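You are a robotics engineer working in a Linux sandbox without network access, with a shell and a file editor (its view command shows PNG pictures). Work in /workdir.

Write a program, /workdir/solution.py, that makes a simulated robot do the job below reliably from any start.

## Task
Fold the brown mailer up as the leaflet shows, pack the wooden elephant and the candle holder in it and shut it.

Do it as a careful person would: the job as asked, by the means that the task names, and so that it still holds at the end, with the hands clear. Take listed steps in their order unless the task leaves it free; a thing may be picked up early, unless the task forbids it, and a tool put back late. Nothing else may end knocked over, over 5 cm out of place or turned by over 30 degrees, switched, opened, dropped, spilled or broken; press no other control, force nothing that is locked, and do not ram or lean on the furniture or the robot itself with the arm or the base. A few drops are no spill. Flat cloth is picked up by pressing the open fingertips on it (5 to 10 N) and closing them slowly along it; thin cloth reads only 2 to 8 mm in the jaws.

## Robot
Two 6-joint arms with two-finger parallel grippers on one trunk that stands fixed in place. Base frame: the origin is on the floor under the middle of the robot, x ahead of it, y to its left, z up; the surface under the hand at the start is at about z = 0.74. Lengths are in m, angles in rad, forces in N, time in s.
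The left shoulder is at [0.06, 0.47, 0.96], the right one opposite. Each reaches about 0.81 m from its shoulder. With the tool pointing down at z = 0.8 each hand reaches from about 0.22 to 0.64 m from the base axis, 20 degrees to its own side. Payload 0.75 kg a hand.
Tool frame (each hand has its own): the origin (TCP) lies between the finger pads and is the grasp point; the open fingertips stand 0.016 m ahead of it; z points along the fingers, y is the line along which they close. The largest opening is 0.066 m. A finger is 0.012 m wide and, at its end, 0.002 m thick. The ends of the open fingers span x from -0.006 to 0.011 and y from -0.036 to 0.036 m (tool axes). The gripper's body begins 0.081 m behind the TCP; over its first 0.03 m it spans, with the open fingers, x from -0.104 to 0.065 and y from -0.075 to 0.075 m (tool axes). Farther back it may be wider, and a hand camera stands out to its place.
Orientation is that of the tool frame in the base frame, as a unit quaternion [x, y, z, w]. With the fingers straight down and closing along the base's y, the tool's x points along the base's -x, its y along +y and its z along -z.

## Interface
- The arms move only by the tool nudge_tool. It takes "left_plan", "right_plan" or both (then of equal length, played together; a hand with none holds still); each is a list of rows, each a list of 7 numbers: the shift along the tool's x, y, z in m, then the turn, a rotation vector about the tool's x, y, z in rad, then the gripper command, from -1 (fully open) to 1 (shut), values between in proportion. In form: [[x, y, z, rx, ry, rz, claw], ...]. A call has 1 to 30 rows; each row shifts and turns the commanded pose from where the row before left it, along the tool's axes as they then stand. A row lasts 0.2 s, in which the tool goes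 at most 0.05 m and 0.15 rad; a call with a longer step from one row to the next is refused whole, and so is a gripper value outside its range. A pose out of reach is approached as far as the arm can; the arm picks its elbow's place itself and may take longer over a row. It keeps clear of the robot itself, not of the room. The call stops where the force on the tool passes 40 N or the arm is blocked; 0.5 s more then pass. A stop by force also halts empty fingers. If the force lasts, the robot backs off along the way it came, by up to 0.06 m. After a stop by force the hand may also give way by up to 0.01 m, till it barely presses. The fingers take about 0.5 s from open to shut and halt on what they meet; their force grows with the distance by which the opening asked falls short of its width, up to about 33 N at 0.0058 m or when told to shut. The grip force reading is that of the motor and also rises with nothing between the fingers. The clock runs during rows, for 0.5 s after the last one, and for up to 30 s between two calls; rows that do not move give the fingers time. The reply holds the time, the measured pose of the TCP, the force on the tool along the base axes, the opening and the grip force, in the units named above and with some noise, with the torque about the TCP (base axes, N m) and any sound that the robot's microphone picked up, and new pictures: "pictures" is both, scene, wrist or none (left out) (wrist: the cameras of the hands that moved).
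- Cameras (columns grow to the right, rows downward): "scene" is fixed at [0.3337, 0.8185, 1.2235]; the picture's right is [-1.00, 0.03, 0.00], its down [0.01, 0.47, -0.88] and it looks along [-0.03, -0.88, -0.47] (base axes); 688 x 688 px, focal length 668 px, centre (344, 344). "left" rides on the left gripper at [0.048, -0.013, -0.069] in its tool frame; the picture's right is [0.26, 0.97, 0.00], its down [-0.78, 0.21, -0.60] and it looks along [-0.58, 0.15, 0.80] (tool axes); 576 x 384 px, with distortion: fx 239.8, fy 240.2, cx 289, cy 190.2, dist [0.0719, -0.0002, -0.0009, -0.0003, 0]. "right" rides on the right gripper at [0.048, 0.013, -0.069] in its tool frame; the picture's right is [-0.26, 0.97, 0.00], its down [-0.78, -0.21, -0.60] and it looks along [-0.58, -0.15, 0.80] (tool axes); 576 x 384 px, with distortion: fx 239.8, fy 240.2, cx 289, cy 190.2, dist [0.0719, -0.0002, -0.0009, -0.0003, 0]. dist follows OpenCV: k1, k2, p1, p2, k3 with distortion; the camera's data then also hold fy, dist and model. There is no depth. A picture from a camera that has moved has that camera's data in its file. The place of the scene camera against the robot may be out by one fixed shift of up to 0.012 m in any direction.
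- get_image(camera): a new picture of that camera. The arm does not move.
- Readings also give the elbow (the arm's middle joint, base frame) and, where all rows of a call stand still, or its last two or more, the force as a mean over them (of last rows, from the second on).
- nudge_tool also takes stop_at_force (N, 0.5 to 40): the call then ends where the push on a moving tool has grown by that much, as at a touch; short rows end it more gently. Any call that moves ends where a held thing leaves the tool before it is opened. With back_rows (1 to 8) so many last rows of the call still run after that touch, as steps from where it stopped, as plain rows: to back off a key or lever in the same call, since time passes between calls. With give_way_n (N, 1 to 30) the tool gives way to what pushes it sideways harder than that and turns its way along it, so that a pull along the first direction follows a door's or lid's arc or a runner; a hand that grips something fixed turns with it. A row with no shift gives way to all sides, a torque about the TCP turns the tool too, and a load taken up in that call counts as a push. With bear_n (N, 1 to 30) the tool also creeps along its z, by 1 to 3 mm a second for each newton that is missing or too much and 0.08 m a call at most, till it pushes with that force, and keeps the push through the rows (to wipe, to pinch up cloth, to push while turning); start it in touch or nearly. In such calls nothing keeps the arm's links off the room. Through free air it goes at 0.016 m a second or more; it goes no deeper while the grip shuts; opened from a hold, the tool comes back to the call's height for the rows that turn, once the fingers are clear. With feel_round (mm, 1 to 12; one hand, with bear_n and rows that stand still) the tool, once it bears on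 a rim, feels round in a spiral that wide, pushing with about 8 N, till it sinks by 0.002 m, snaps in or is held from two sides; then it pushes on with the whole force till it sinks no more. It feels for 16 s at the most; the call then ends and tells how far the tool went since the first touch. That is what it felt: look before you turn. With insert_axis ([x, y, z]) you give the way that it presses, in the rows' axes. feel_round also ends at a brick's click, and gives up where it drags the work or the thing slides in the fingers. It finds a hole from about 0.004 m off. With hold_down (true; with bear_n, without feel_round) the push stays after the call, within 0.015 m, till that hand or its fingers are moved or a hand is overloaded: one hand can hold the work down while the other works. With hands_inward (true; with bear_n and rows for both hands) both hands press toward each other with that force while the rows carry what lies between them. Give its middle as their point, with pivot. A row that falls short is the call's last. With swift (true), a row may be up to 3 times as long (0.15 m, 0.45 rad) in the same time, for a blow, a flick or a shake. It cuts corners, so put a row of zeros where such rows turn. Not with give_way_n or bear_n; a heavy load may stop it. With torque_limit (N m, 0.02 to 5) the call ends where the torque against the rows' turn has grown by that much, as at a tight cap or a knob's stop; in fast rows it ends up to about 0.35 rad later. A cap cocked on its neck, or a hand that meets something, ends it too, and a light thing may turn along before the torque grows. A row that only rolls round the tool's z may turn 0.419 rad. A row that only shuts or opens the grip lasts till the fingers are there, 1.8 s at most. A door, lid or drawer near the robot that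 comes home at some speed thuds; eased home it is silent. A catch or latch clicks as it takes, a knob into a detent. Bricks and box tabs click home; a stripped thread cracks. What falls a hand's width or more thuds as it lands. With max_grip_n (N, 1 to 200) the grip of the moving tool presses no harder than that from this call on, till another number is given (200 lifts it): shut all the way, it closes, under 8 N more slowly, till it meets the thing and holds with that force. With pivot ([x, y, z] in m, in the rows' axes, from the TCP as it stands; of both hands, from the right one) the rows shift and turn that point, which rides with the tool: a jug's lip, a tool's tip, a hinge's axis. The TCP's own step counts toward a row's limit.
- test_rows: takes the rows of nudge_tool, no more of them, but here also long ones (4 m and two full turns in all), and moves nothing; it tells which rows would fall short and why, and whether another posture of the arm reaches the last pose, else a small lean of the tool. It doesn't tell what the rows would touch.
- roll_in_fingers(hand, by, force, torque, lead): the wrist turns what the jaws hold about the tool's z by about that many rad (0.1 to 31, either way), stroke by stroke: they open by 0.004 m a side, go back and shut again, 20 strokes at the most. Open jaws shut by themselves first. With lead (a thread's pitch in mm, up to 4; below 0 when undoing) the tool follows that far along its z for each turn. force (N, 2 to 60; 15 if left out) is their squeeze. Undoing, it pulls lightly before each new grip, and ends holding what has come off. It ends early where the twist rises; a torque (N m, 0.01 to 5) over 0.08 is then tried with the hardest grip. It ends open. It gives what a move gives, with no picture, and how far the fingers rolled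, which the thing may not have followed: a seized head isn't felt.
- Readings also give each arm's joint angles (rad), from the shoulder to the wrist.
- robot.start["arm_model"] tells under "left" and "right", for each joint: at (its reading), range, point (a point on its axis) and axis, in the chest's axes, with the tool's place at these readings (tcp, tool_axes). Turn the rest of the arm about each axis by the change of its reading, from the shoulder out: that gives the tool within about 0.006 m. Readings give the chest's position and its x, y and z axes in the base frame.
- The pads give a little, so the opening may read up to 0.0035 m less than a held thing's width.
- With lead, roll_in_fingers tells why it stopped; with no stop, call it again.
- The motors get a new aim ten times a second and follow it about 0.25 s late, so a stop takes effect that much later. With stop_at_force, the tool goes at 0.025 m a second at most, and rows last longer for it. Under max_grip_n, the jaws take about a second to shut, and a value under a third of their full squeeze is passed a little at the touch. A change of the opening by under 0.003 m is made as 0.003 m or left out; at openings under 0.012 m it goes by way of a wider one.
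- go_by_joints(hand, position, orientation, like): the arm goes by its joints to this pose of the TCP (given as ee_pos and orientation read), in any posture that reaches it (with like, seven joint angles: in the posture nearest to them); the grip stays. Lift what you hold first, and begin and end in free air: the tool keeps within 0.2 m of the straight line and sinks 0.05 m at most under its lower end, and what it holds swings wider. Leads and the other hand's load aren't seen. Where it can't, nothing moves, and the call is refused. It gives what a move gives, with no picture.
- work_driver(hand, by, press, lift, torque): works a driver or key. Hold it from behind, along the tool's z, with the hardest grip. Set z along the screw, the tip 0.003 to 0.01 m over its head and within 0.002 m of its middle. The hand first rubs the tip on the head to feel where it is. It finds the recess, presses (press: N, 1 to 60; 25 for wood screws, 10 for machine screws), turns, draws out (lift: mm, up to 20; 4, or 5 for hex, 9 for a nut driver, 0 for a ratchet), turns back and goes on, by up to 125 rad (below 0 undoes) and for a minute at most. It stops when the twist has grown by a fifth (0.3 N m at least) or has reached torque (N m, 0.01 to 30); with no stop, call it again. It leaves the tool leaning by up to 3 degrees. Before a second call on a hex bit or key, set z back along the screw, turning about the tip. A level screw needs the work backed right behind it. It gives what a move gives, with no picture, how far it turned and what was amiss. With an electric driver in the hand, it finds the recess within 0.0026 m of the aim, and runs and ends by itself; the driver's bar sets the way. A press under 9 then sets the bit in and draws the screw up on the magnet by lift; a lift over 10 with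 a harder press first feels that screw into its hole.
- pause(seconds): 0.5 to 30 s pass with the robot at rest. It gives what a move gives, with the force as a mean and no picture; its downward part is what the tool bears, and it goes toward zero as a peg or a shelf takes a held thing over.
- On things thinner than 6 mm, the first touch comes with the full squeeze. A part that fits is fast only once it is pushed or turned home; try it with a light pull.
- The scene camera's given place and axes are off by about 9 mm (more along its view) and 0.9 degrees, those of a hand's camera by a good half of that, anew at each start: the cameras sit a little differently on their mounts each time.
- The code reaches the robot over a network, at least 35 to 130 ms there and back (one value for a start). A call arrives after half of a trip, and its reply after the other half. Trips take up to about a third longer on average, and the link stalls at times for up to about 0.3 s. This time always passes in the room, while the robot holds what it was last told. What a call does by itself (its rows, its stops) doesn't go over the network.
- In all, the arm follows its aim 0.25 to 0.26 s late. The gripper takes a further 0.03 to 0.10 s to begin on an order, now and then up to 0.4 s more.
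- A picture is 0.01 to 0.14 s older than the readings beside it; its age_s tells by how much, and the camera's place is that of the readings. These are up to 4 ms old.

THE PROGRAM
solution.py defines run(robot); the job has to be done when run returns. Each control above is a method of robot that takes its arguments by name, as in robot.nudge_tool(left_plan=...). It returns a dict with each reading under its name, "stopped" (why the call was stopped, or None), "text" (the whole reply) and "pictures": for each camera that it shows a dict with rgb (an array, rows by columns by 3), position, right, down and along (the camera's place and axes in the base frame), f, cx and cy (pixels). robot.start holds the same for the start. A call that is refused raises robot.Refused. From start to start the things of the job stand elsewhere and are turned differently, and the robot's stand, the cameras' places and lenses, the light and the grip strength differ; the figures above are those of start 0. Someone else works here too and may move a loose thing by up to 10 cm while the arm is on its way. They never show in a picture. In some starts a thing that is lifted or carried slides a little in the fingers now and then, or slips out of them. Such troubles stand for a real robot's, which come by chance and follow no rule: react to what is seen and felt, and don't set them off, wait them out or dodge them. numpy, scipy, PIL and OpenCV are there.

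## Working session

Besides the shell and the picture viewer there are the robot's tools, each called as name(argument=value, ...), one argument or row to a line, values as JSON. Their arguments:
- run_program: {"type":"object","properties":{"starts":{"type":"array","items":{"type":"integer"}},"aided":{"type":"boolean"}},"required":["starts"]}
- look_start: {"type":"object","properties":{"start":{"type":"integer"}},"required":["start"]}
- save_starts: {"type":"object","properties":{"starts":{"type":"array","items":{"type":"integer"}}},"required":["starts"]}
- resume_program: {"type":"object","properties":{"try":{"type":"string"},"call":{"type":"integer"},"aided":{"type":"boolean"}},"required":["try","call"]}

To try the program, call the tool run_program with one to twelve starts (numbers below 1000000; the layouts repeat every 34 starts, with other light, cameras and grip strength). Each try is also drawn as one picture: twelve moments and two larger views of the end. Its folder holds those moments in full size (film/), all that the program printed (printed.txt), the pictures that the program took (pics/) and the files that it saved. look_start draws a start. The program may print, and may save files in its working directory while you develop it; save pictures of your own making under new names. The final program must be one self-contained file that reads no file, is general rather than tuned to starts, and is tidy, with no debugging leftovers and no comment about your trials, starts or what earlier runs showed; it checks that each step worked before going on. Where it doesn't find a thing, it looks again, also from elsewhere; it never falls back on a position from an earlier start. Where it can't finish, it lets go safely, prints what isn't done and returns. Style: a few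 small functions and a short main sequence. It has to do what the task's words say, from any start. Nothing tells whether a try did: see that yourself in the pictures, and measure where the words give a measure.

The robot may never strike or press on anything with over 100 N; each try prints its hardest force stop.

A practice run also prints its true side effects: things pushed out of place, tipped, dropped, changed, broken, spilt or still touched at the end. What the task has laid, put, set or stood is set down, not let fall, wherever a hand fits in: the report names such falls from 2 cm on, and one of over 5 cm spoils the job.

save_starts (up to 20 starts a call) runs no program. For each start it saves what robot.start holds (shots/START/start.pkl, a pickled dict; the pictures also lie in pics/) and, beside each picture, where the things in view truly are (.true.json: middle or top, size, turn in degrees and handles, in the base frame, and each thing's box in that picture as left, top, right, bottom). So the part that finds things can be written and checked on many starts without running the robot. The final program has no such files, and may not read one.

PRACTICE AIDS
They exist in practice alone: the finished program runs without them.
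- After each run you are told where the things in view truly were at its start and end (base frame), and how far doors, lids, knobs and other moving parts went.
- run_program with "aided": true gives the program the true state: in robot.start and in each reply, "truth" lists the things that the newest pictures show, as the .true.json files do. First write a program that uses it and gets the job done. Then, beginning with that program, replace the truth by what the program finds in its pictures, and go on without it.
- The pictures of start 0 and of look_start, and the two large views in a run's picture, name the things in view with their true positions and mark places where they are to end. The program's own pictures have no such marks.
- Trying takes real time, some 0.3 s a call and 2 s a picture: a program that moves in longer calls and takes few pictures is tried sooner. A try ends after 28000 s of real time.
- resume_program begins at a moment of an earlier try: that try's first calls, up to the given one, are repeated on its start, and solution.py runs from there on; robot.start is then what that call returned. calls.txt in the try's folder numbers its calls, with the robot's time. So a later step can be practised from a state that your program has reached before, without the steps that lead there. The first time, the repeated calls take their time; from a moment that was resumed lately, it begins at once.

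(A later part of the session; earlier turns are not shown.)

run_program(
  starts=[16,19,20,21,22,23,24,26],
  aided=true,
)

```text
start 16: the program ran to its end; ended at 1357 s after 824 calls; force stops 1, the hardest at 40 N; side effects: none; picture: runs/077_start16/film.png
truly, at the start (base frame, m): brown mailer middle [0.282, -0.049, 0.741], turned -114.0 degrees; wooden elephant middle [0.343, 0.301, 0.748], turned 178.0 degrees; brown mailer inside top [0.285, -0.051, 0.743], turned -114.0 degrees; candle holder middle [0.338, -0.33, 0.75], turned -110.0 degrees; brown mailer left wall top middle [0.346, 0.095, 0.741], turned to 0.0 degrees (shut 90.0, open 0.0); brown mailer left outer wall middle [0.332, 0.064, 0.741], turned to -0.0 degrees (shut 90.0, open 0.0); brown mailer left inner wall middle [0.36, 0.125, 0.741], turned to 0.0 degrees (shut 90.0, open 0.0); brown mailer left front ear middle [0.249, 0.093, 0.741], turned to -0.0 degrees (shut 90.0, open 0.0); brown mailer left back ear middle [0.41, 0.021, 0.741], turned to 0.0 degrees (shut 90.0, open 0.0); brown mailer front wall middle [0.2, -0.012, 0.741], turned to 0.0 degrees (shut 90.0, open 0.0); brown mailer back wall middle [0.363, -0.086, 0.741], turned to -0.0 degrees (shut 90.0, open 0.0); brown mailer right lid wing middle [0.401, -0.218, 0.741], turned to 0.0 degrees (shut 90.0, open 0.0); brown mailer right back ear middle [0.314, -0.191, 0.741], turned to 0.0 degrees (shut 90.0, open 0.0); brown mailer left lid wing middle [0.487, -0.027, 0.741], turned to 0.0 degrees (shut 90.0, open 0.0); brown mailer lid middle [0.443, -0.122, 0.741], turned to -0.0 degrees (shut 90.0, open 0.0); brown mailer right outer wall middle [0.231, -0.162, 0.741], turned to -0.0 degrees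 (shut 90.0, open 0.0)
truly, at the end (base frame, m): brown mailer middle [0.373, -0.009, 0.741], turned -90.0 degrees; brown mailer right wall top middle [0.373, -0.099, 0.803], turned to 88.1 degrees (shut 90.0, open 0.0); brown mailer left wall top middle [0.374, 0.081, 0.803], turned to 80.1 degrees (shut 90.0, open 0.0); brown mailer right outer wall middle [0.373, -0.102, 0.772], turned to 89.5 degrees (shut 90.0, open 0.0); brown mailer right inner wall middle [0.373, -0.095, 0.773], turned to 91.2 degrees (shut 90.0, open 0.0); brown mailer left outer wall middle [0.374, 0.085, 0.772], turned to 89.6 degrees (shut 90.0, open 0.0); brown mailer left inner wall middle [0.374, 0.078, 0.774], turned to 99.1 degrees (shut 90.0, open 0.0); brown mailer lid middle [0.374, -0.009, 0.8], turned to 91.5 degrees (shut 90.0, open 0.0); brown mailer back wall middle [0.432, -0.009, 0.772], turned to 90.8 degrees (shut 90.0, open 0.0); brown mailer front wall middle [0.314, -0.008, 0.772], turned to 89.3 degrees (shut 90.0, open 0.0)
truly, parts that move: brown mailer left wall top turns from 90 (shut) to 0 (open) degrees: 0 at the start, -0.1 to 94.1 on the way, 80.1 at the end; brown mailer left outer wall turns from 90 (shut) to 0 (open) degrees: -0 at the start, -0 to 90.4 on the way, 89.6 at the end; brown mailer left inner wall turns from 90 (shut) to 0 (open) degrees: 0 at the start, 0 to 110 on the way, 99.1 at the end; brown mailer left front ear turns from 90 (shut) to 0 (open) degrees: -0 at the start, -0 to 146 on the way, 89.5 at the end; brown mailer left back ear turns from 90 (shut) to 0 (open) degrees: 0 at the start, -42.5 to 165.9 on the way, 89.5 at the end; brown mailer front wall turns from 90 (shut) to 0 (open) degrees: 0 at the start, 0 to 94.5 on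 the way, 89.3 at the end; brown mailer back wall turns from 90 (shut) to 0 (open) degrees: -0 at the start, -0 to 152.4 on the way, 90.8 at the end; brown mailer right lid wing turns from 90 (shut) to 0 (open) degrees: 0 at the start, 0 to 160.3 on the way, 94 at the end
latch the left inner wall: stopped in row 2 (left hand): the force on the tool passed its limit at 40 N (the readings are from after the stop); the commanded pose is now the measured one
The mailer is folded, packed and shut.

start 19: the program ran to its end; ended at 1418 s after 874 calls; force stops 0; side effects: none; picture: runs/077_start19/film.png
truly, at the start (base frame, m): brown mailer middle [0.267, -0.023, 0.741], turned -125.0 degrees; wooden elephant middle [0.352, 0.285, 0.748], turned -19.0 degrees; brown mailer inside top [0.27, -0.025, 0.743], turned -125.0 degrees; candle holder middle [0.338, -0.356, 0.75], turned -96.0 degrees; brown mailer right lid wing middle [0.354, -0.21, 0.741], turned to 0.0 degrees (shut 90.0, open 0.0); brown mailer right back ear middle [0.273, -0.168, 0.741], turned to 0.0 degrees (shut 90.0, open 0.0); brown mailer lid middle [0.413, -0.124, 0.741], turned to -0.0 degrees (shut 90.0, open 0.0); brown mailer tuck flap middle [0.482, -0.172, 0.741], turned to -0.0 degrees (shut 90.0, open 0.0); brown mailer back wall middle [0.341, -0.074, 0.741], turned to -0.0 degrees (shut 90.0, open 0.0); brown mailer left front ear middle [0.261, 0.123, 0.741], turned to -0.0 degrees (shut 90.0, open 0.0); brown mailer left outer wall middle [0.338, 0.079, 0.741], turned to -0.0 degrees (shut 90.0, open 0.0); brown mailer left wall top middle [0.357, 0.107, 0.741], turned to 0.0 degrees (shut 90.0, open 0.0); brown mailer right outer wall middle [0.196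, -0.124, 0.741], turned to -0.0 degrees (shut 90.0, open 0.0); brown mailer front wall middle [0.194, 0.028, 0.741], turned to 0.0 degrees (shut 90.0, open 0.0); brown mailer right wall top middle [0.177, -0.152, 0.741], turned to 0.0 degrees (shut 90.0, open 0.0); brown mailer left inner wall middle [0.376, 0.134, 0.741], turned to 0.0 degrees (shut 90.0, open 0.0)
truly, at the end (base frame, m): brown mailer middle [0.373, -0.001, 0.741], turned -90.0 degrees; wooden elephant middle [0.38, 0.031, 0.751], turned 179.0 degrees; candle holder middle [0.378, -0.032, 0.753], turned 43.0 degrees; brown mailer tuck flap middle [0.411, -0.001, 0.93], turned to 62.0 degrees (shut 90.0, open 0.0); brown mailer right lid wing middle [0.411, -0.082, 0.861], turned to 91.4 degrees (shut 90.0, open 0.0); brown mailer left lid wing middle [0.412, 0.08, 0.861], turned to 93.6 degrees (shut 90.0, open 0.0); brown mailer lid middle [0.434, -0.001, 0.86], turned to -0.7 degrees (shut 90.0, open 0.0); brown mailer right wall top middle [0.373, -0.091, 0.803], turned to 87.9 degrees (shut 90.0, open 0.0); brown mailer left wall top middle [0.374, 0.09, 0.803], turned to 87.3 degrees (shut 90.0, open 0.0); brown mailer right outer wall middle [0.373, -0.094, 0.772], turned to 89.5 degrees (shut 90.0, open 0.0); brown mailer left outer wall middle [0.374, 0.093, 0.772], turned to 89.5 degrees (shut 90.0, open 0.0); brown mailer right inner wall middle [0.373, -0.087, 0.773], turned to 91.4 degrees (shut 90.0, open 0.0); brown mailer left inner wall middle [0.374, 0.086, 0.773], turned to 92.0 degrees (shut 90.0, open 0.0); brown mailer right back ear middle [0.406, -0.091, 0.771], turned to 89.5 degrees (shut 90.0, open 0.0); brown mailer left back ear middle [0.407, 0.089, 0.771], turned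 to 89.5 degrees (shut 90.0, open 0.0); brown mailer right front ear middle [0.34, -0.091, 0.771], turned to 89.5 degrees (shut 90.0, open 0.0)
truly, parts that move: brown mailer right lid wing turns from 90 (shut) to 0 (open) degrees: 0 at the start, 0 to 158.8 on the way, 91.4 at the end; brown mailer right back ear turns from 90 (shut) to 0 (open) degrees: 0 at the start, -37 to 171.5 on the way, 89.5 at the end; brown mailer lid turns from 90 (shut) to 0 (open) degrees: -0 at the start, -0.7 to 6.6 on the way, -0.7 at the end; brown mailer tuck flap turns from 90 (shut) to 0 (open) degrees: -0 at the start, -0 to 111.9 on the way, 62 at the end; brown mailer back wall turns from 90 (shut) to 0 (open) degrees: -0 at the start, -0 to 150.9 on the way, 89.6 at the end; brown mailer left front ear turns from 90 (shut) to 0 (open) degrees: -0 at the start, -0 to 144.4 on the way, 89.5 at the end; brown mailer left outer wall turns from 90 (shut) to 0 (open) degrees: -0 at the start, -0 to 90.4 on the way, 89.5 at the end; brown mailer left wall top turns from 90 (shut) to 0 (open) degrees: 0 at the start, -0.1 to 91.6 on the way, 87.3 at the end
set the wooden elephant aside: the wooden elephant is not in the fingers
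shut the lid: out of reach
shut the lid: out of reach
shut the lid: out of reach
shut the lid: out of reach
shut the lid: out of reach
Not done: shut the lid, and all that follows it.

start 20: the program ran to its end; ended at 1379 s after 812 calls; force stops 0; side effects: none; picture: runs/077_start20/film.png
truly, at the start (base frame, m): brown mailer middle [0.318, -0.1, 0.741], turned -111.0 degrees; wooden elephant middle [0.352, 0.316, 0.748], turned 164.0 degrees; brown mailer inside top [0.321, -0.101, 0.743], turned -111.0 degrees; candle holder middle [0.377, -0.335, 0.75], turned -93.0 degrees; brown mailer left wall top middle [0.373, 0.048, 0.741], turned to 0.0 degrees (shut 90.0, open 0.0); brown mailer left outer wall middle [0.361, 0.016, 0.741], turned to -0.0 degrees (shut 90.0, open 0.0); brown mailer left inner wall middle [0.385, 0.079, 0.741], turned to 0.0 degrees (shut 90.0, open 0.0); brown mailer left front ear middle [0.276, 0.04, 0.741], turned to -0.0 degrees (shut 90.0, open 0.0); brown mailer left back ear middle [0.441, -0.022, 0.741], turned to 0.0 degrees (shut 90.0, open 0.0); brown mailer right lid wing middle [0.448, -0.261, 0.741], turned to 0.0 degrees (shut 90.0, open 0.0); brown mailer front wall middle [0.234, -0.068, 0.741], turned to 0.0 degrees (shut 90.0, open 0.0); brown mailer right back ear middle [0.359, -0.24, 0.741], turned to 0.0 degrees (shut 90.0, open 0.0); brown mailer back wall middle [0.401, -0.132, 0.741], turned to -0.0 degrees (shut 90.0, open 0.0); brown mailer lid middle [0.484, -0.162, 0.741], turned to -0.0 degrees (shut 90.0, open 0.0); brown mailer left lid wing middle [0.521, -0.065, 0.741], turned to 0.0 degrees (shut 90.0, open 0.0); brown mailer right wall top middle [0.262, -0.248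, 0.741], turned to 0.0 degrees (shut 90.0, open 0.0)
truly, at the end (base frame, m): brown mailer middle [0.367, -0.004, 0.741], turned -90.0 degrees; brown mailer right wall top middle [0.367, -0.094, 0.803], turned to 88.4 degrees (shut 90.0, open 0.0); brown mailer left wall top middle [0.367, 0.086, 0.803], turned to 87.1 degrees (shut 90.0, open 0.0); brown mailer right outer wall middle [0.367, -0.097, 0.772], turned to 89.5 degrees (shut 90.0, open 0.0); brown mailer right inner wall middle [0.367, -0.09, 0.773], turned to 90.9 degrees (shut 90.0, open 0.0); brown mailer left lid wing middle [0.368, 0.077, 0.778], turned to 94.1 degrees (shut 90.0, open 0.0); brown mailer left outer wall middle [0.368, 0.09, 0.772], turned to 89.6 degrees (shut 90.0, open 0.0); brown mailer left inner wall middle [0.367, 0.083, 0.773], turned to 92.2 degrees (shut 90.0, open 0.0); brown mailer lid middle [0.368, -0.004, 0.8], turned to 91.3 degrees (shut 90.0, open 0.0); brown mailer back wall middle [0.426, -0.004, 0.772], turned to 91.0 degrees (shut 90.0, open 0.0); brown mailer front wall middle [0.308, -0.004, 0.772], turned to 89.3 degrees (shut 90.0, open 0.0)
truly, parts that move: brown mailer left wall top turns from 90 (shut) to 0 (open) degrees: 0 at the start, -0.1 to 91.9 on the way, 87.1 at the end; brown mailer left outer wall turns from 90 (shut) to 0 (open) degrees: -0 at the start, -0 to 90.4 on the way, 89.6 at the end; brown mailer left inner wall turns from 90 (shut) to 0 (open) degrees: 0 at the start, 0 to 110.3 on the way, 92.2 at the end; brown mailer left front ear turns from 90 (shut) to 0 (open) degrees: -0 at the start, -0 to 147.1 on the way, 89.5 at the end; brown mailer left back ear turns from 90 (shut) to 0 (open) degrees: 0 at the start, -39.3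 to 159.1 on the way, 89.5 at the end; brown mailer right lid wing turns from 90 (shut) to 0 (open) degrees: 0 at the start, 0 to 156 on the way, 91.5 at the end; brown mailer front wall turns from 90 (shut) to 0 (open) degrees: 0 at the start, 0 to 94.4 on the way, 89.3 at the end; brown mailer right back ear turns from 90 (shut) to 0 (open) degrees: 0 at the start, -39.3 to 157.1 on the way, 89.5 at the end
set the candle holder aside: the candle holder is not in the fingers
The mailer is folded, packed and shut.

start 21: the program ran to its end; ended at 1371 s after 794 calls; force stops 1, the hardest at 40 N; side effects: none; picture: runs/077_start21/film.png
truly, at the start (base frame, m): brown mailer middle [0.339, -0.061, 0.741], turned -67.0 degrees; wooden elephant middle [0.398, 0.263, 0.748], turned -174.0 degrees; brown mailer inside top [0.343, -0.059, 0.743], turned -67.0 degrees; candle holder middle [0.431, -0.339, 0.75], turned -94.0 degrees; brown mailer left back ear middle [0.375, 0.081, 0.741], turned to 0.0 degrees (shut 90.0, open 0.0); brown mailer left outer wall middle [0.291, 0.053, 0.741], turned to -0.0 degrees (shut 90.0, open 0.0); brown mailer left wall top middle [0.278, 0.085, 0.741], turned to 0.0 degrees (shut 90.0, open 0.0); brown mailer left inner wall middle [0.265, 0.115, 0.741], turned to 0.0 degrees (shut 90.0, open 0.0); brown mailer back wall middle [0.422, -0.026, 0.741], turned to -0.0 degrees (shut 90.0, open 0.0); brown mailer left lid wing middle [0.463, 0.105, 0.741], turned to 0.0 degrees (shut 90.0, open 0.0); brown mailer left front ear middle [0.213, 0.012, 0.741], turned to -0.0 degrees (shut 90.0, open 0.0); brown mailer right front ear middle [0.304, -0.202, 0.741], turned to -0.0 degrees (shut 90.0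, open 0.0); brown mailer right wall top middle [0.401, -0.206, 0.741], turned to 0.0 degrees (shut 90.0, open 0.0); brown mailer right inner wall middle [0.414, -0.237, 0.741], turned to 0.0 degrees (shut 90.0, open 0.0); brown mailer lid middle [0.503, 0.009, 0.741], turned to -0.0 degrees (shut 90.0, open 0.0); brown mailer right outer wall middle [0.388, -0.175, 0.741], turned to -0.0 degrees (shut 90.0, open 0.0)
truly, at the end (base frame, m): brown mailer middle [0.373, 0.0, 0.741], turned -90.0 degrees; brown mailer right wall top middle [0.373, -0.09, 0.803], turned to 87.7 degrees (shut 90.0, open 0.0); brown mailer left wall top middle [0.372, 0.091, 0.803], turned to 87.2 degrees (shut 90.0, open 0.0); brown mailer right outer wall middle [0.373, -0.093, 0.772], turned to 89.6 degrees (shut 90.0, open 0.0); brown mailer right inner wall middle [0.373, -0.086, 0.773], turned to 91.6 degrees (shut 90.0, open 0.0); brown mailer left lid wing middle [0.373, 0.082, 0.778], turned to 92.0 degrees (shut 90.0, open 0.0); brown mailer left outer wall middle [0.372, 0.094, 0.772], turned to 89.6 degrees (shut 90.0, open 0.0); brown mailer left inner wall middle [0.372, 0.087, 0.773], turned to 92.1 degrees (shut 90.0, open 0.0); brown mailer lid middle [0.373, 0.0, 0.8], turned to 91.4 degrees (shut 90.0, open 0.0); brown mailer back wall middle [0.431, 0.001, 0.772], turned to 90.9 degrees (shut 90.0, open 0.0); brown mailer front wall middle [0.313, 0.0, 0.772], turned to 89.3 degrees (shut 90.0, open 0.0)
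truly, parts that move: brown mailer left back ear turns from 90 (shut) to 0 (open) degrees: 0 at the start, -47.5 to 169.6 on the way, 89.5 at the end; brown mailer left outer wall turns from 90 (shut) to 0 (open) degrees: -0 at the start, -0 to 90.4 on the way, 89.6 at the end; brown mailer left wall top turns from 90 (shut) to 0 (open) degrees: 0 at the start, -0.1 to 97.4 on the way, 87.2 at the end; brown mailer left inner wall turns from 90 (shut) to 0 (open) degrees: 0 at the start, 0 to 109.5 on the way, 92.1 at the end; brown mailer back wall turns from 90 (shut) to 0 (open) degrees: -0 at the start, -0 to 153.8 on the way, 90.9 at the end; brown mailer left lid wing turns from 90 (shut) to 0 (open) degrees: 0 at the start, -19.7 to 156.8 on the way, 92 at the end; brown mailer left front ear turns from 90 (shut) to 0 (open) degrees: -0 at the start, -0 to 148.7 on the way, 89.5 at the end; brown mailer right front ear turns from 90 (shut) to 0 (open) degrees: -0 at the start, -0 to 149.8 on the way, 89.5 at the end
raise the front wall: stopped in row 9 (left hand): the force on the tool passed its limit at 40 N (the readings are from after the stop); the commanded pose is now the measured one
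The mailer is folded, packed and shut.

start 22: the program ran to its end; ended at 1316 s after 774 calls; force stops 0; side effects: none; picture: runs/077_start22/film.png
truly, at the start (base frame, m): brown mailer middle [0.294, 0.028, 0.741], turned -85.0 degrees; wooden elephant middle [0.352, 0.386, 0.748], turned 142.0 degrees; brown mailer inside top [0.298, 0.028, 0.743], turned -85.0 degrees; candle holder middle [0.401, -0.245, 0.75], turned -121.0 degrees; brown mailer right outer wall middle [0.305, -0.096, 0.741], turned to -0.0 degrees (shut 90.0, open 0.0); brown mailer right wall top middle [0.308, -0.129, 0.741], turned to 0.0 degrees (shut 90.0, open 0.0); brown mailer right back ear middle [0.392, -0.08, 0.741], turned to 0.0 degrees (shut 90.0, open 0.0); brown mailer right inner wall middle [0.311, -0.163, 0.741], turned to 0.0 degrees (shut 90.0, open 0.0); brown mailer left inner wall middle [0.278, 0.218, 0.741], turned to 0.0 degrees (shut 90.0, open 0.0); brown mailer right front ear middle [0.216, -0.095, 0.741], turned to -0.0 degrees (shut 90.0, open 0.0); brown mailer left back ear middle [0.373, 0.151, 0.741], turned to 0.0 degrees (shut 90.0, open 0.0); brown mailer left wall top middle [0.281, 0.185, 0.741], turned to 0.0 degrees (shut 90.0, open 0.0); brown mailer back wall middle [0.384, 0.035, 0.741], turned to -0.0 degrees (shut 90.0, open 0.0); brown mailer left outer wall middle [0.284, 0.151, 0.741], turned to -0.0 degrees (shut 90.0, open 0.0); brown mailer right lid wing middle [0.481, -0.061, 0.741], turned to 0.0 degrees (shut 90.0, open 0.0); brown mailer left lid wing middle [0.463, 0.147, 0.741], turned to 0.0 degrees (shut 90.0, open 0.0)
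truly, at the end (base frame, m): brown mailer middle [0.374, -0.005, 0.741], turned -89.0 degrees; brown mailer right wall top middle [0.375, -0.095, 0.803], turned to 87.0 degrees (shut 90.0, open 0.0); brown mailer left wall top middle [0.373, 0.085, 0.803], turned to 87.6 degrees (shut 90.0, open 0.0); brown mailer right inner wall middle [0.375, -0.091, 0.773], turned to 92.3 degrees (shut 90.0, open 0.0); brown mailer left lid wing middle [0.374, 0.076, 0.778], turned to 93.6 degrees (shut 90.0, open 0.0); brown mailer left outer wall middle [0.373, 0.089, 0.772], turned to 89.6 degrees (shut 90.0, open 0.0); brown mailer left inner wall middle [0.373, 0.081, 0.773], turned to 91.7 degrees (shut 90.0, open 0.0); brown mailer lid middle [0.375, -0.005, 0.8], turned to 91.4 degrees (shut 90.0, open 0.0); brown mailer back wall middle [0.433, -0.004, 0.772], turned to 90.9 degrees (shut 90.0, open 0.0); brown mailer front wall middle [0.315, -0.006, 0.772], turned to 89.3 degrees (shut 90.0, open 0.0)
truly, parts that move: brown mailer right outer wall turns from 90 (shut) to 0 (open) degrees: -0 at the start, -0 to 90.4 on the way, 89.6 at the end; brown mailer right wall top turns from 90 (shut) to 0 (open) degrees: 0 at the start, -0.3 to 99 on the way, 87 at the end; brown mailer right back ear turns from 90 (shut) to 0 (open) degrees: 0 at the start, -48 to 172 on the way, 89.5 at the end; brown mailer right inner wall turns from 90 (shut) to 0 (open) degrees: 0 at the start, 0 to 110.1 on the way, 92.3 at the end; brown mailer left inner wall turns from 90 (shut) to 0 (open) degrees: 0 at the start, 0 to 107.6 on the way, 91.7 at the end; brown mailer right front ear turns from 90 (shut) to 0 (open) degrees: -0 at the start, -0 to 149.1 on the way, 89.5 at the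 end; brown mailer left back ear turns from 90 (shut) to 0 (open) degrees: 0 at the start, -48 to 169.9 on the way, 89.5 at the end; brown mailer left wall top turns from 90 (shut) to 0 (open) degrees: 0 at the start, -0.1 to 97.4 on the way, 87.6 at the end
The mailer is folded, packed and shut.

start 23: the program ran to its end; ended at 1313 s after 785 calls; force stops 0; side effects: none; picture: runs/077_start23/film.png
truly, at the start (base frame, m): brown mailer middle [0.252, 0.005, 0.741], turned -78.0 degrees; wooden elephant middle [0.316, 0.352, 0.748], turned 28.0 degrees; brown mailer inside top [0.256, 0.006, 0.743], turned -78.0 degrees; candle holder middle [0.31, -0.289, 0.75], turned -109.0 degrees; brown mailer left lid wing middle [0.404, 0.145, 0.741], turned to 0.0 degrees (shut 90.0, open 0.0); brown mailer left back ear middle [0.314, 0.137, 0.741], turned to 0.0 degrees (shut 90.0, open 0.0); brown mailer right back ear middle [0.363, -0.089, 0.741], turned to 0.0 degrees (shut 90.0, open 0.0); brown mailer right outer wall middle [0.279, -0.116, 0.741], turned to -0.0 degrees (shut 90.0, open 0.0); brown mailer right wall top middle [0.286, -0.149, 0.741], turned to 0.0 degrees (shut 90.0, open 0.0); brown mailer right inner wall middle [0.293, -0.182, 0.741], turned to 0.0 degrees (shut 90.0, open 0.0); brown mailer lid middle [0.426, 0.043, 0.741], turned to -0.0 degrees (shut 90.0, open 0.0); brown mailer left wall top middle [0.219, 0.159, 0.741], turned to 0.0 degrees (shut 90.0, open 0.0); brown mailer left outer wall middle [0.226, 0.126, 0.741], turned to -0.0 degrees (shut 90.0, open 0.0); brown mailer left inner wall middle [0.211, 0.192, 0.741], turned to 0.0 degrees (shut 90.0, open 0.0); brown mailer back wall middle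 [0.34, 0.024, 0.741], turned to -0.0 degrees (shut 90.0, open 0.0); brown mailer right lid wing middle [0.449, -0.059, 0.741], turned to 0.0 degrees (shut 90.0, open 0.0)
truly, at the end (base frame, m): brown mailer middle [0.37, -0.006, 0.741], turned -89.0 degrees; brown mailer right wall top middle [0.371, -0.096, 0.803], turned to 88.0 degrees (shut 90.0, open 0.0); brown mailer left wall top middle [0.368, 0.085, 0.803], turned to 87.4 degrees (shut 90.0, open 0.0); brown mailer right inner wall middle [0.371, -0.092, 0.773], turned to 91.3 degrees (shut 90.0, open 0.0); brown mailer left lid wing middle [0.369, 0.075, 0.778], turned to 93.3 degrees (shut 90.0, open 0.0); brown mailer left outer wall middle [0.368, 0.088, 0.772], turned to 89.6 degrees (shut 90.0, open 0.0); brown mailer left inner wall middle [0.368, 0.081, 0.773], turned to 91.9 degrees (shut 90.0, open 0.0); brown mailer lid middle [0.37, -0.006, 0.8], turned to 91.4 degrees (shut 90.0, open 0.0); brown mailer back wall middle [0.428, -0.005, 0.772], turned to 90.9 degrees (shut 90.0, open 0.0); brown mailer front wall middle [0.31, -0.006, 0.772], turned to 89.3 degrees (shut 90.0, open 0.0); mailer leaflet middle [0.686, 0.081, 0.873], turned -97.0 degrees
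truly, parts that move: brown mailer left lid wing turns from 90 (shut) to 0 (open) degrees: 0 at the start, -18.2 to 159.5 on the way, 93.3 at the end; brown mailer left back ear turns from 90 (shut) to 0 (open) degrees: 0 at the start, -47.3 to 164.7 on the way, 89.5 at the end; brown mailer right back ear turns from 90 (shut) to 0 (open) degrees: 0 at the start, -47.3 to 172 on the way, 89.5 at the end; brown mailer right outer wall turns from 90 (shut) to 0 (open) degrees: -0 at the start, -0 to 90.3 on the way, 89.5 at the end; brown mailer right wall top turns from 90 (shut) to 0 (open) degrees: 0 at the start, -0.3 to 99.1 on the way, 88 at the end; brown mailer right inner wall turns from 90 (shut) to 0 (open) degrees: 0 at the start, 0 to 110.7 on the way, 91.3 at the end; brown mailer lid turns from 90 (shut) to 0 (open) degrees: -0 at the start, -0.6 to 91.4 on the way, 91.4 at the end; brown mailer left wall top turns from 90 (shut) to 0 (open) degrees: 0 at the start, -0.1 to 93.1 on the way, 87.4 at the end
The mailer is folded, packed and shut.

start 24: the program ran to its end; ended at 1347 s after 791 calls; force stops 1, the hardest at 40 N; side effects: none; picture: runs/077_start24/film.png
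truly, at the start (base frame, m): brown mailer middle [0.272, -0.015, 0.741], turned -118.0 degrees; wooden elephant middle [0.354, 0.262, 0.748], turned -31.0 degrees; brown mailer inside top [0.276, -0.017, 0.743], turned -118.0 degrees; candle holder middle [0.3, -0.294, 0.75], turned -110.0 degrees; brown mailer left inner wall middle [0.361, 0.155, 0.741], turned to 0.0 degrees (shut 90.0, open 0.0); brown mailer left wall top middle [0.346, 0.125, 0.741], turned to 0.0 degrees (shut 90.0, open 0.0); brown mailer left outer wall middle [0.33, 0.095, 0.741], turned to -0.0 degrees (shut 90.0, open 0.0); brown mailer left back ear middle [0.404, 0.047, 0.741], turned to 0.0 degrees (shut 90.0, open 0.0); brown mailer left front ear middle [0.248, 0.129, 0.741], turned to -0.0 degrees (shut 90.0, open 0.0); brown mailer left lid wing middle [0.479, -0.005, 0.741], turned to 0.0 degrees (shut 90.0, open 0.0); brown mailer back wall middle [0.352, -0.056, 0.741], turned to -0.0 degrees (shut 90.0, open 0.0); brown mailer front wall middle [0.193, 0.027, 0.741], turned to 0.0 degrees (shut 90.0, open 0.0); brown mailer right back ear middle [0.297, -0.158, 0.741], turned to 0.0 degrees (shut 90.0, open 0.0); brown mailer right outer wall middle [0.215, -0.125, 0.741], turned to -0.0 degrees (shut 90.0, open 0.0); brown mailer right wall top middle [0.199, -0.155, 0.741], turned to 0.0 degrees (shut 90.0, open 0.0); brown mailer lid middle [0.43, -0.097, 0.741], turned to -0.0 degrees (shut 90.0, open 0.0)
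truly, at the end (base frame, m): brown mailer middle [0.379, -0.003, 0.741], turned -89.0 degrees; brown mailer right wall top middle [0.38, -0.093, 0.803], turned to 88.0 degrees (shut 90.0, open 0.0); brown mailer left wall top middle [0.377, 0.087, 0.803], turned to 87.4 degrees (shut 90.0, open 0.0); brown mailer right inner wall middle [0.38, -0.089, 0.773], turned to 91.4 degrees (shut 90.0, open 0.0); brown mailer left lid wing middle [0.378, 0.077, 0.778], turned to 94.4 degrees (shut 90.0, open 0.0); brown mailer left outer wall middle [0.377, 0.091, 0.772], turned to 89.6 degrees (shut 90.0, open 0.0); brown mailer left inner wall middle [0.377, 0.084, 0.773], turned to 91.9 degrees (shut 90.0, open 0.0); brown mailer lid middle [0.379, -0.003, 0.8], turned to 91.4 degrees (shut 90.0, open 0.0); brown mailer back wall middle [0.437, -0.002, 0.772], turned to 90.9 degrees (shut 90.0, open 0.0); brown mailer front wall middle [0.319, -0.004, 0.772], turned to 89.3 degrees (shut 90.0, open 0.0); brown mailer tuck flap middle [0.322, -0.004, 0.771], turned to 88.1 degrees (shut 90.0, open 0.0)
truly, parts that move: brown mailer left inner wall turns from 90 (shut) to 0 (open) degrees: 0 at the start, 0 to 110.2 on the way, 91.9 at the end; brown mailer left wall top turns from 90 (shut) to 0 (open) degrees: 0 at the start, -0.1 to 98.4 on the way, 87.4 at the end; brown mailer left outer wall turns from 90 (shut) to 0 (open) degrees: -0 at the start, -0 to 90.5 on the way, 89.6 at the end; brown mailer left back ear turns from 90 (shut) to 0 (open) degrees: 0 at the start, -51.9 to 169.4 on the way, 89.5 at the end; brown mailer left front ear turns from 90 (shut) to 0 (open) degrees: -0 at the start, -0 to 151.4 on the way, 89.5 at the end; brown mailer left lid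 wing turns from 90 (shut) to 0 (open) degrees: 0 at the start, -20.7 to 160.9 on the way, 94.4 at the end; brown mailer back wall turns from 90 (shut) to 0 (open) degrees: -0 at the start, -0 to 155.2 on the way, 90.9 at the end; brown mailer front wall turns from 90 (shut) to 0 (open) degrees: 0 at the start, 0 to 94.6 on the way, 89.3 at the end
raise the front wall: stopped in row 10 (left hand): the force on the tool passed its limit at 40 N (the readings are from after the stop); the commanded pose is now the measured one
The mailer is folded, packed and shut.

start 26: the program ran to its end; ended at 1467 s after 847 calls; force stops 1, the hardest at 40 N; side effects: none; picture: runs/077_start26/film.png
truly, at the start (base frame, m): brown mailer middle [0.315, 0.005, 0.741], turned -109.0 degrees; wooden elephant middle [0.349, 0.396, 0.748], turned -98.0 degrees; brown mailer inside top [0.319, 0.004, 0.743], turned -109.0 degrees; candle holder middle [0.384, -0.21, 0.75], turned -93.0 degrees; brown mailer right back ear middle [0.362, -0.133, 0.741], turned to 0.0 degrees (shut 90.0, open 0.0); brown mailer back wall middle [0.4, -0.024, 0.741], turned to -0.0 degrees (shut 90.0, open 0.0); brown mailer right outer wall middle [0.275, -0.112, 0.741], turned to -0.0 degrees (shut 90.0, open 0.0); brown mailer right wall top middle [0.265, -0.144, 0.741], turned to 0.0 degrees (shut 90.0, open 0.0); brown mailer right lid wing middle [0.451, -0.151, 0.741], turned to 0.0 degrees (shut 90.0, open 0.0); brown mailer right inner wall middle [0.254, -0.176, 0.741], turned to 0.0 degrees (shut 90.0, open 0.0); brown mailer lid middle [0.483, -0.052, 0.741], turned to -0.0 degrees (shut 90.0, open 0.0); brown mailer right front ear middle [0.194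, -0.077, 0.741], turned to -0.0 degrees (shut 90.0, open 0.0); brown mailer left inner wall middle [0.376, 0.186, 0.741], turned to 0.0 degrees (shut 90.0, open 0.0); brown mailer front wall middle [0.231, 0.034, 0.741], turned to 0.0 degrees (shut 90.0, open 0.0); brown mailer left wall top middle [0.366, 0.155, 0.741], turned to 0.0 degrees (shut 90.0, open 0.0); brown mailer left outer wall middle [0.355, 0.123, 0.741], turned to -0.0 degrees (shut 90.0, open 0.0)
truly, at the end (base frame, m): brown mailer middle [0.379, -0.004, 0.741], turned -89.0 degrees; brown mailer right wall top middle [0.381, -0.094, 0.803], turned to 87.2 degrees (shut 90.0, open 0.0); brown mailer left wall top middle [0.377, 0.087, 0.803], turned to 86.9 degrees (shut 90.0, open 0.0); brown mailer right inner wall middle [0.381, -0.09, 0.773], turned to 92.2 degrees (shut 90.0, open 0.0); brown mailer left lid wing middle [0.378, 0.077, 0.778], turned to 93.7 degrees (shut 90.0, open 0.0); brown mailer left outer wall middle [0.377, 0.09, 0.772], turned to 89.6 degrees (shut 90.0, open 0.0); brown mailer left inner wall middle [0.377, 0.083, 0.773], turned to 92.4 degrees (shut 90.0, open 0.0); brown mailer lid middle [0.38, -0.004, 0.8], turned to 91.5 degrees (shut 90.0, open 0.0); brown mailer back wall middle [0.438, -0.002, 0.772], turned to 90.8 degrees (shut 90.0, open 0.0); brown mailer front wall middle [0.32, -0.005, 0.772], turned to 89.3 degrees (shut 90.0, open 0.0); brown mailer tuck flap middle [0.323, -0.005, 0.771], turned to 88.1 degrees (shut 90.0, open 0.0)
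truly, parts that move: brown mailer right back ear turns from 90 (shut) to 0 (open) degrees: 0 at the start, -54.7 to 171 on the way, 89.5 at the end; brown mailer back wall turns from 90 (shut) to 0 (open) degrees: -0 at the start, -0 to 156 on the way, 90.8 at the end; brown mailer right outer wall turns from 90 (shut) to 0 (open) degrees: -0 at the start, -0 to 90.4 on the way, 89.6 at the end; brown mailer right wall top turns from 90 (shut) to 0 (open) degrees: 0 at the start, -0.3 to 98.9 on the way, 87.2 at the end; brown mailer right lid wing turns from 90 (shut) to 0 (open) degrees: 0 at the start, -0.9 to 161.8 on the way, 95.2 at the end; brown mailer right inner wall turns from 90 (shut) to 0 (open) degrees: 0 at the start, 0 to 110.3 on the way, 92.2 at the end; brown mailer lid turns from 90 (shut) to 0 (open) degrees: -0 at the start, -1.7 to 91.5 on the way, 91.5 at the end; brown mailer right front ear turns from 90 (shut) to 0 (open) degrees: -0 at the start, -0 to 148.7 on the way, 89.5 at the end
raise the front wall: stopped in row 10 (left hand): the force on the tool passed its limit at 40 N (the readings are from after the stop); the commanded pose is now the measured one
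pack the wooden elephant: the wooden elephant has slipped out
The mailer is folded, packed and shut.
```

```bash
cd /workdir; for s in 16 19; do echo == $s; grep -v 'left the tool' runs/077_start$s/out.txt | grep -v 'look q\(8[2-9]\|9[0-9]\|100\) [^/]*$' | cut -c1-260; done
```

```text
== 16
cal [0.93] [286.5 -47.8 -24.5] warp [ 5.2  1.  -0.3] [ 1.   0.6 -0.6 -2.9 -1.1 -3.9] [-0.4 -0.6  0.1  0.4 -0.9  2.7]
#260 crease_back:987 |l e[14 -5 24] F[ 7  4 22] w0  || B=142 lbe=-8 rbe=-8
#404 fold_ear:1040 |r e[ 10 -13  -3] F[ -8 -25  10] w0  || F=94 rfe=31
#543 roll_side:1107 |l e[ 1  0 -1] F[-5  9 17] w9 heard: click, click || B=88 lt=80 li=100
#544 roll_side:1108 |l e[ 2  1 -5] F[ 3 -2  1] w19 stopped in row 2 (left hand): the force on the tool passed its limit at 40 N (the readings are from after the  || 
>> latch the left inner wall: stopped in row 2 (left hand): the force on the tool passed its limit at 40 N (the readings are from after the stop); the commanded pose is now the measured one
#564 look q96 385 -3 0   lbe=97/90 lo=87 lt=96/80 li=91/99
#578 look q95 388 1 0   F=90 lt=88/80 li=92/99
#596 look q89 387 3 0   lt=88/80 li=92/99 ro=50 rt=51
#605 roll_side:1107 |r e[0 0 2] F[-5 -3 16] w9 heard: click, click || rt=81 ri=100
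#619 look q91 389 4 1   lt=88/80 li=92/99 ro=82 rt=97/88 ri=90
#632 look q90 388 4 1   F=90 lt=88/80 li=92/99
#660 look q90 389 4 1   lt=88/80 li=92/99
#689 look q89 387 9 0   lt=88/80 li=92/99
#703 look q90 378 2 0   F=90 lt=88/80 li=92/99
#721 look q90 378 3 1   lt=88/80 li=92/99 rw=92
#734 look q91 378 3 1   F=90 lt=88/80 li=92/99
#748 look q89 376 2 0   F=90 lt=88/80 li=92/99
#766 look q92 377 1 0   tk=61 lt=88/80 li=92/99
#784 look q93 377 1 -1   lw=89/92 lt=88/80 li=92/99
#797 look q91 376 0 -1   F=90 lt=88/80 li=92/99
#824 look q89 378 -8 -1   lid=85/92 tk=81/88 lt=88/80 li=92/99
>> The mailer is folded, packed and shut.
real time 2887 sim [1357.5]
== 19
cal [0.98] [270.9 -22.1 -35.1] warp [ 4.   0.2 -0.3] [-0.   0.4 -0.   0.7 -1.8  3. ] [-1.3  0.4  0.3  3.1 -0.4 -2.9]
>> set the wooden elephant aside: the wooden elephant is not in the fingers
#286 crease_back:987 |l e[14 -5 23] F[ 8  2 21] w0  || B=141 lbe=-7 rbe=-7
#537 roll_side:1108 |l e[ 0  3 -2] F[ 3 -5 -6] w23 heard: click, click || B=88
#550 look q93 386 2 0   lo=82 lt=99/88 li=88/92
#605 roll_side:1107 |r e[0 1 1] F[-5 -8 17] w9 heard: click, click || rt=80 ri=100
#619 look q90 387 3 1   rfe=83/90 ro=82 rt=97/88 ri=89
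#720 look q93 378 2 1   rw=89/92
#783 look q86 378 0 0   lw=90/94
>> shut the lid: out of reach
>> shut the lid: out of reach
>> shut the lid: out of reach
>> shut the lid: out of reach
>> shut the lid: out of reach
>> Not done: shut the lid, and all that follows it.
real time 2965 sim [1417.7]
```

```bash
cd /workdir; for s in 20 21 22 23 24 26; do echo == $s; grep -v 'left the tool' runs/077_start$s/out.txt | grep -v 'look q\(8[2-9]\|9[0-9]\|100\) [^/]*$' | cut -c1-240; done
```

```text
== 20
cal [0.98] [325.7 -98.1 -20.6] warp [8.  1.8 0.1] [ 0.2  0.6  0.4 -1.6 -2.2 -2.6] [-0.5 -0.4 -0.5  2.  -2.  -1. ]
>> set the candle holder aside: the candle holder is not in the fingers
#260 crease_back:987 |l e[14 -5 23] F[ 7  3 21] w0  || B=142 lbe=-8 rbe=-8
#528 roll_side:1110 |l e[-4  2 -4] F[-7  5 25] w0 heard: click, click || B=88 lt=88 li=92
#539 look q92 383 0 0   lo=89 lt=91/87 li=96/92
#608 look q89 386 0 -1   ro=82 rt=96/88 ri=91
#773 look q89 376 2 0   lw=91/94
#812 look q87 374 -2 0   lid=85/91 tk=80/88
>> The mailer is folded, packed and shut.
real time 2917 sim [1379.2]
== 21
cal [0.98] [341.2 -64.5  22.7] warp [ 2.1 -3.8 -0.4] [-1.1 -0.2 -0.3  4.8 -0.9 -2.2] [ 0.   0.4 -0.  -1.6 -0.   0.3]
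#236 crease_back:987 |l e[15 -5 25] F[ 7  2 24] w0  || B=142 lbe=-9 rbe=-9
#314 raise_front:1014 |l e[ 0 42 -1] F[ 2 -4 -1] w65 stopped in row 9 (left hand): the force on the tool passed its limit at 40 N (the readings are from after the  || 
>> raise the front wall: stopped in row 9 (left hand): the force on the tool passed its limit at 40 N (the readings are from after the stop); the commanded pose is now the measured one
#504 roll_side:1107 |l e[-1  0  2] F[-3  4 13] w9 heard: click, click || B=88 lt=80 li=100
#518 look q92 385 0 -1   lo=90 lt=90/87 li=96/92
#573 roll_side:1107 |r e[ 1 -1  2] F[-10 -14  20] w9 heard: click, click || rt=81 ri=100
#587 look q92 386 1 1   ro=82 rt=98/88 ri=88/92
#755 look q92 376 2 0   lw=89/92
#794 look q89 374 -4 0   lid=86/91 tk=80/88
>> The mailer is folded, packed and shut.
real time 2742 sim [1370.8]
== 22
cal [0.84] [294.3  29.    4.8] warp [-0.2  1.2 -0. ] [-0.5  0.1  0.1  1.3 -0.4  0.9] [-1.  -0.2  0.   3.2  0.3  0.5]
#236 crease_back:987 |l e[14 -5 26] F[ 6  5 24] w0  || B=142 lbe=-9 rbe=-9
#487 roll_side:1107 |l e[ 1  1 -1] F[-3  6 14] w9 heard: click, click || B=88 lt=81 li=100
#501 look q93 388 -1 0   lo=82 lt=97/88 li=89/92
#559 roll_side:1110 |r e[-3  0 -1] F[-7 -5 26] w0 heard: click, click || rt=88 ri=92
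#570 look q90 385 1 0   ro=82 rt=98/87 ri=88/92
#734 look q89 377 1 0   lw=90/94
#774 look q90 373 -3 1   lid=86/91 tk=79/88
>> The mailer is folded, packed and shut.
real time 2704 sim [1315.6]
== 23
cal [0.93] [255.7   4.1  12.4] warp [ 3.4 -0.9  0.1] [ 0.4  0.1 -0.  -1.4 -0.7 -0. ] [ 0.4  0.3  0.  -1.6 -0.9 -4.1]
#236 crease_back:987 |l e[14 -5 25] F[ 6  3 24] w0  || B=142 lbe=-8 rbe=-8
#498 roll_side:1107 |l e[-1  0  0] F[-4  2 13] w9 heard: click, click || B=88 lt=80 li=100
#512 look q92 381 -5 0   lo=82 lt=97/88 li=90
#566 roll_side:1107 |r e[0 0 1] F[-4 -6 15] w9 heard: click, click || rt=80 ri=100
#580 look q89 386 3 0   rfe=83/90 ro=82/90 rt=97/88 ri=90
#745 look q87 376 -2 0   lw=90/93
#785 look q88 372 -6 1   lid=85/91 tk=79/88
>> The mailer is folded, packed and shut.
real time 2716 sim [1313.3]
== 24
cal [0.97] [268.6 -16.9 -27.8] warp [-3.8 -2.3 -0.2] [-0.5  0.3 -0.5  2.3  0.9 -1.2] [-0.1 -0.2  0.1 -0.8  1.2  1.7]
#236 crease_back:987 |l e[14 -5 27] F[ 6  4 24] w0  || B=142 lbe=-9 rbe=-9
#316 raise_front:1014 |l e[ 2 26 -1] F[ 3 -5 -1] w66 stopped in row 10 (left hand): the force on the tool passed its limit at 40 N (the readings are from after the || 
>> raise the front wall: stopped in row 10 (left hand): the force on the tool passed its limit at 40 N (the readings are from after the stop); the commanded pose is now the measured one
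#505 roll_side:1107 |l e[1 1 0] F[-6  9 16] w9 heard: click, click || lt=81 li=100
#519 look q93 386 1 0   lo=87 lt=93/88 li=94
#573 roll_side:1107 |r e[0 1 1] F[-4 -3 11] w9 heard: click, click || rt=81 ri=100
#587 look q91 385 -1 0   ro=82 rt=96/88 ri=90
#751 look q84 375 0 0   lw=92/94
#791 look q88 375 -5 1   lid=85/91 tk=80/88
>> The mailer is folded, packed and shut.
real time 2817 sim [1347.0]
== 26
cal [0.93] [317.2   5.9 -18.4] warp [2.  0.9 0.3] [ 0.5  0.3 -0.3 -2.2  0.4  2.3] [ 0.3 -0.5 -0.3 -0.6 -0.9  3.2]
#233 crease_back:987 |l e[14 -4 26] F[ 1  8 26] w0  || B=142 lbe=-9 rbe=-9
#313 raise_front:1014 |l e[ 1 25 -1] F[ 2 -5 -1] w66 stopped in row 10 (left hand): the force on the tool passed its limit at 40 N (the readings are from after the || 
>> raise the front wall: stopped in row 10 (left hand): the force on the tool passed its limit at 40 N (the readings are from after the stop); the commanded pose is now the measured one
#403 fold_ear:1040 |r e[ 10 -14  -5] F[ -7 -21   8] w0  || F=93 rfe=33
#530 roll_side:1107 |l e[-1  1  0] F[-4  4 17] w9 heard: click, click || lt=80 li=100
#544 look q92 387 -2 0   lo=83 lt=98/87 li=88/92
#599 roll_side:1107 |r e[ 0 -2  3] F[-10 -12  23] w9 heard: click, click || rt=80 ri=100
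#613 look q92 388 2 0   ro=82 rt=97/87 ri=89/92
>> pack the wooden elephant: the wooden elephant has slipped out
#807 look q89 377 2 -1   lw=91/94
#847 look q91 381 -2 2   lid=86/92 tk=83/88
>> The mailer is folded, packed and shut.
real time 2928 sim [1467.4]
```

```bash
cd /workdir; sed -n '1012,1016p;1105,1111p' solution.py; for s in 21 24 26 22; do echo == $s; grep -n 'raise_front' runs/077_start$s/all.txt | cut -c1-230 | head -24; done
```

```text
            g.wait(2)
            g.go(LEFT, *[by_ear(a, 101, 9, 0) for a in (35, 28, 22)], by_ear(20, 103, 6, 20), by_ear(20, 150, 35, 30))
        g.go(LEFT, under(0, 165, 20), *[under(0, v, 2) for v in (150, 105, 90, 78)])
        g.go(LEFT, *map(under, (10, 18, *range(25, 106, 10))))
        g.wait(4)
    g.go(side, pinch, hold=5)
    g.go(side, pinch, hold=5, max_grip_n=7)
    g.go(side, *[g.shifted(side, pinch, (0, 0, -d), push=down(2 * d)) for d in (1, 2, 3, 4)], hold=3)
    g.go(side, pinch._replace(gap=23), hold=3, max_grip_n=200)
    g.go(side, g.shifted(side, pinch, (-35, 0, 72), 23), on_ridge(95), on_ridge(72))
    g.go(side, on_ridge(65, 5), on_ridge(65, 10), on_ridge(65, 15), on_ridge(65, 18), hold=2)
    g.go(side, on_ridge(65), on_ridge(110))
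== 21
278:#306 raise_front:1007  || 
279:#307 raise_front:1007  || 
280:#308 raise_front:1007 |l e[-1 -1  1] F[1 0 3] w44  || 
281:#309 raise_front:1009 |l e[-2  1  2] F[-5  6  3] w44  || lfe=30
282:#310 raise_front:1010 |l e[-1 -2  2] F[-1 -4  3] w2  || lfe=42
283:#311 raise_front:1011 |l e[-6 -1 -3] F[-8 -1  0] w3  || F=29
284:#312 raise_front:1012  || 
285:#313 raise_front:1013 |l e[ 0  0 -1] F[ 4 -4 -7] w30  || F=13 lfe=28
286:#314 raise_front:1014 |l e[ 0 42 -1] F[ 2 -4 -1] w65 stopped in row 9 (left hand): the force on the tool passed its limit at 40 N (the readings are from after the  || 
311:#339 raise_front:1007  || 
312:#340 raise_front:1007  || 
313:#341 raise_front:1007 |l e[-1 -1  0] F[1 0 4] w44  || 
314:#342 raise_front:1014 |l e[-1  1  0] F[-3  5  5] w66  || 
315:#343 raise_front:1015 |l e[-6 -1 -3] F[-9  5  5] w66  || F=95
316:#344 raise_front:1016  || 
317:#345 raise_front:1017 |l e[ 0  0 -1] F[ 5 -5 -8] w66  || F=53
318:#346 raise_front:1018  || 
== 24
280:#308 raise_front:1007  || 
281:#309 raise_front:1007  || 
282:#310 raise_front:1007 |l e[-1 -1  0] F[3 0 1] w44  || 
283:#311 raise_front:1009 |l e[-1  1  1] F[-4  6  4] w44  || lfe=31
284:#312 raise_front:1010 |l e[ 0 -2  0] F[-1 -4  3] w2  || lfe=42
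285:#313 raise_front:1011 |l e[-7  0 -5] F[-8 -1 -1] w3  || F=29 lfe=45
286:#314 raise_front:1012  || 
287:#315 raise_front:1013 |l e[ 0 -1 -1] F[ 6 -4 -6] w30  || F=13 lfe=29
288:#316 raise_front:1014 |l e[ 2 26 -1] F[ 3 -5 -1] w66 stopped in row 10 (left hand): the force on the tool passed its limit at 40 N (the readings are from after the || 
313:#341 raise_front:1007  || 
314:#342 raise_front:1007  || 
315:#343 raise_front:1007 |l e[-1 -1  1] F[1 1 3] w44  || 
316:#344 raise_front:1014 |l e[-2  1 -1] F[-4  6  6] w66  || 
317:#345 raise_front:1015 |l e[-7 -1 -4] F[-9  5  4] w66  || F=92
318:#346 raise_front:1016  || F=95
319:#347 raise_front:1017 |l e[ 1  0 -2] F[ 4 -5 -8] w66  || F=52
320:#348 raise_front:1018  || 
== 26
275:#303 raise_front:1007 refused it found no way there; nothing moved
276:#304 raise_front:1007  || 
277:#305 raise_front:1007  || 
278:#306 raise_front:1007  || 
279:#307 raise_front:1007 |l e[-1 -1  0] F[ 2 -1  2] w44  || 
280:#308 raise_front:1009 |l e[-2  1  3] F[-4  5  5] w44  || lfe=33
281:#309 raise_front:1010 |l e[-1 -1  1] F[-2 -3  5] w2  || lfe=42
282:#310 raise_front:1011 |l e[-6  0 -2] F[-8 -3 -1] w2  || F=31
283:#311 raise_front:1012  || 
284:#312 raise_front:1013 |l e[ 1 -1 -1] F[ 6 -3 -7] w29  || F=15 lfe=28
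285:#313 raise_front:1014 |l e[ 1 25 -1] F[ 2 -5 -1] w66 stopped in row 10 (left hand): the force on the tool passed its limit at 40 N (the readings are from after the || 
310:#338 raise_front:1007  || 
311:#339 raise_front:1007  || 
312:#340 raise_front:1007 |l e[-1 -1  1] F[ 1 -1  3] w44  || 
313:#341 raise_front:1014 |l e[-1  2  1] F[-4  6  5] w66  || lfe=31
314:#342 raise_front:1015 |l e[-7  0 -3] F[-10   5   3] w66  || F=95 lfe=28
315:#343 raise_front:1016  || 
316:#344 raise_front:1017 |l e[ 0 -2 -2] F[ 4 -4 -6] w66  || F=53
317:#345 raise_front:1018  || 
== 22
278:#306 raise_front:1007  || 
279:#307 raise_front:1007  || 
280:#308 raise_front:1007 |l e[-3  1 -1] F[-1  1  1] w44  || 
281:#309 raise_front:1009 |l e[0 1 1] F[-4  4  2] w44  || lfe=32
282:#310 raise_front:1010 |l e[ 1 -1  1] F[-1  0  6] w2  || lfe=43
283:#311 raise_front:1011 |l e[-5  0 -3] F[-7 -1 -2] w2  || F=30
284:#312 raise_front:1012  || 
285:#313 raise_front:1013 |l e[-1  0 -2] F[ 4 -5 -8] w30  || F=14 lfe=27
286:#314 raise_front:1014 |l e[-1  1  0] F[-3  6  4] w66  || lfe=31
287:#315 raise_front:1015 |l e[-8 -1 -5] F[-9  5  2] w66  || F=92 lfe=27
288:#316 raise_front:1016  || 
289:#317 raise_front:1017 |l e[-1  0 -4] F[ 3 -4 -8] w66  || F=52
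290:#318 raise_front:1018  || 
```

```bash
cd /workdir; grep -n -A14 '#540 ' runs/077_start16/all.txt | cut -c1-260; echo; grep -A30 '#783 look' runs/077_start19/all.txt | cut -c1-200; tail -20 runs/077_start19/all.txt | cut -c1-200
```

```text
498:#540 roll_side:1103 |l e[1 1 1] F[  2 -14  -3] w17 |r e[-1 -2 -4] F[-1  0 17] w2  || 
499-#541 roll_side:1105 |l e[1 0 1] F[ 3 -7  0] w8  || li=110
500-#542 roll_side:1106 |l e[1 0 1] F[ 4 -7 -1] w9  || 
501-#543 roll_side:1107 |l e[ 1  0 -1] F[-5  9 17] w9 heard: click, click || B=88 lt=80 li=100
502-#544 roll_side:1108 |l e[ 2  1 -5] F[ 3 -2  1] w19 stopped in row 2 (left hand): the force on the tool passed its limit at 40 N (the readings are from after the  || 
503->> latch the left inner wall: stopped in row 2 (left hand): the force on the tool passed its limit at 40 N (the readings are from after the stop); the commanded pose is now the measured one
504-#545 withdraw:914 |l e[1 0 1] F[ 3 -4  0] w34  || 
505-#546 withdraw:914 |l e[-3  3 -3] F[ 3 -6 -5] w34  || 
506-#547 withdraw:914 |l e[-3  4 -3] F[-1  1 -6] w34  || 
507-#548 withdraw:916  || 
508-#549 withdraw:914 |r e[1 0 1] F[-3 -4  0] w12  || 
509-#550 withdraw:914 |r e[-1 -3 -4] F[-2 -1 -7] w12  || 
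510-#551 withdraw:914 |r e[-1 -4 -2] F[ 0 -1 -6] w12  || 
511-#552 withdraw:916  || 
512-#553 look:702  || 

#783 look:702  || 
#783 look q86 378 0 0   lw=90/94
#784 let_go:892 |r e[0 0 0] F[ 5 11 -3] w23  || 
#785 let_go:893  || 
#786 look:702  || 
#787 look:702  || 
#788 look:702  || 
#790 look:702  || 
#791 look:702  || 
#792 look:702  || 
#793 look:702 |r e[0 0 1] F[-6 -5  0] w66  || 
#794 look:702  || 
#796 look:702  || 
#796 look q89 377 -1 -1   F=90
>> shut the lid: out of reach
#797 look:702  || 
#798 look:702  || 
#800 look:702  || 
#801 look:702  || 
#803 look:702  || 
#804 look:702  || 
#805 look:702  || 
#807 look:702  || 
#808 look:702  || 
#810 look:702  || 
#810 look q90 377 -1 -1   lid=-0
>> shut the lid: out of reach
#811 look:702  || 
#812 look:702  || 
#813 look:702  || 
#815 look:702  || 
#816 look:702  || 
#855 look:702  || 
#856 look:702  || 
#858 look:702  || 
#858 look q90 378 -1 0   lid=-0
>> shut the lid: out of reach
#859 look:702  || 
#860 look:702  || 
#861 look:702  || 
#863 look:702  || 
#864 look:702  || 
#866 look:702  || 
#867 look:702  || 
#868 look:702  || 
#869 look:702  || 
#871 look:702  || 
#872 look:702  || 
#874 look:702  || 
#874 look q89 377 -1 -1   lid=-0
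>> Not done: shut the lid, and all that follows it.
real time 2965 sim [1417.7]
```

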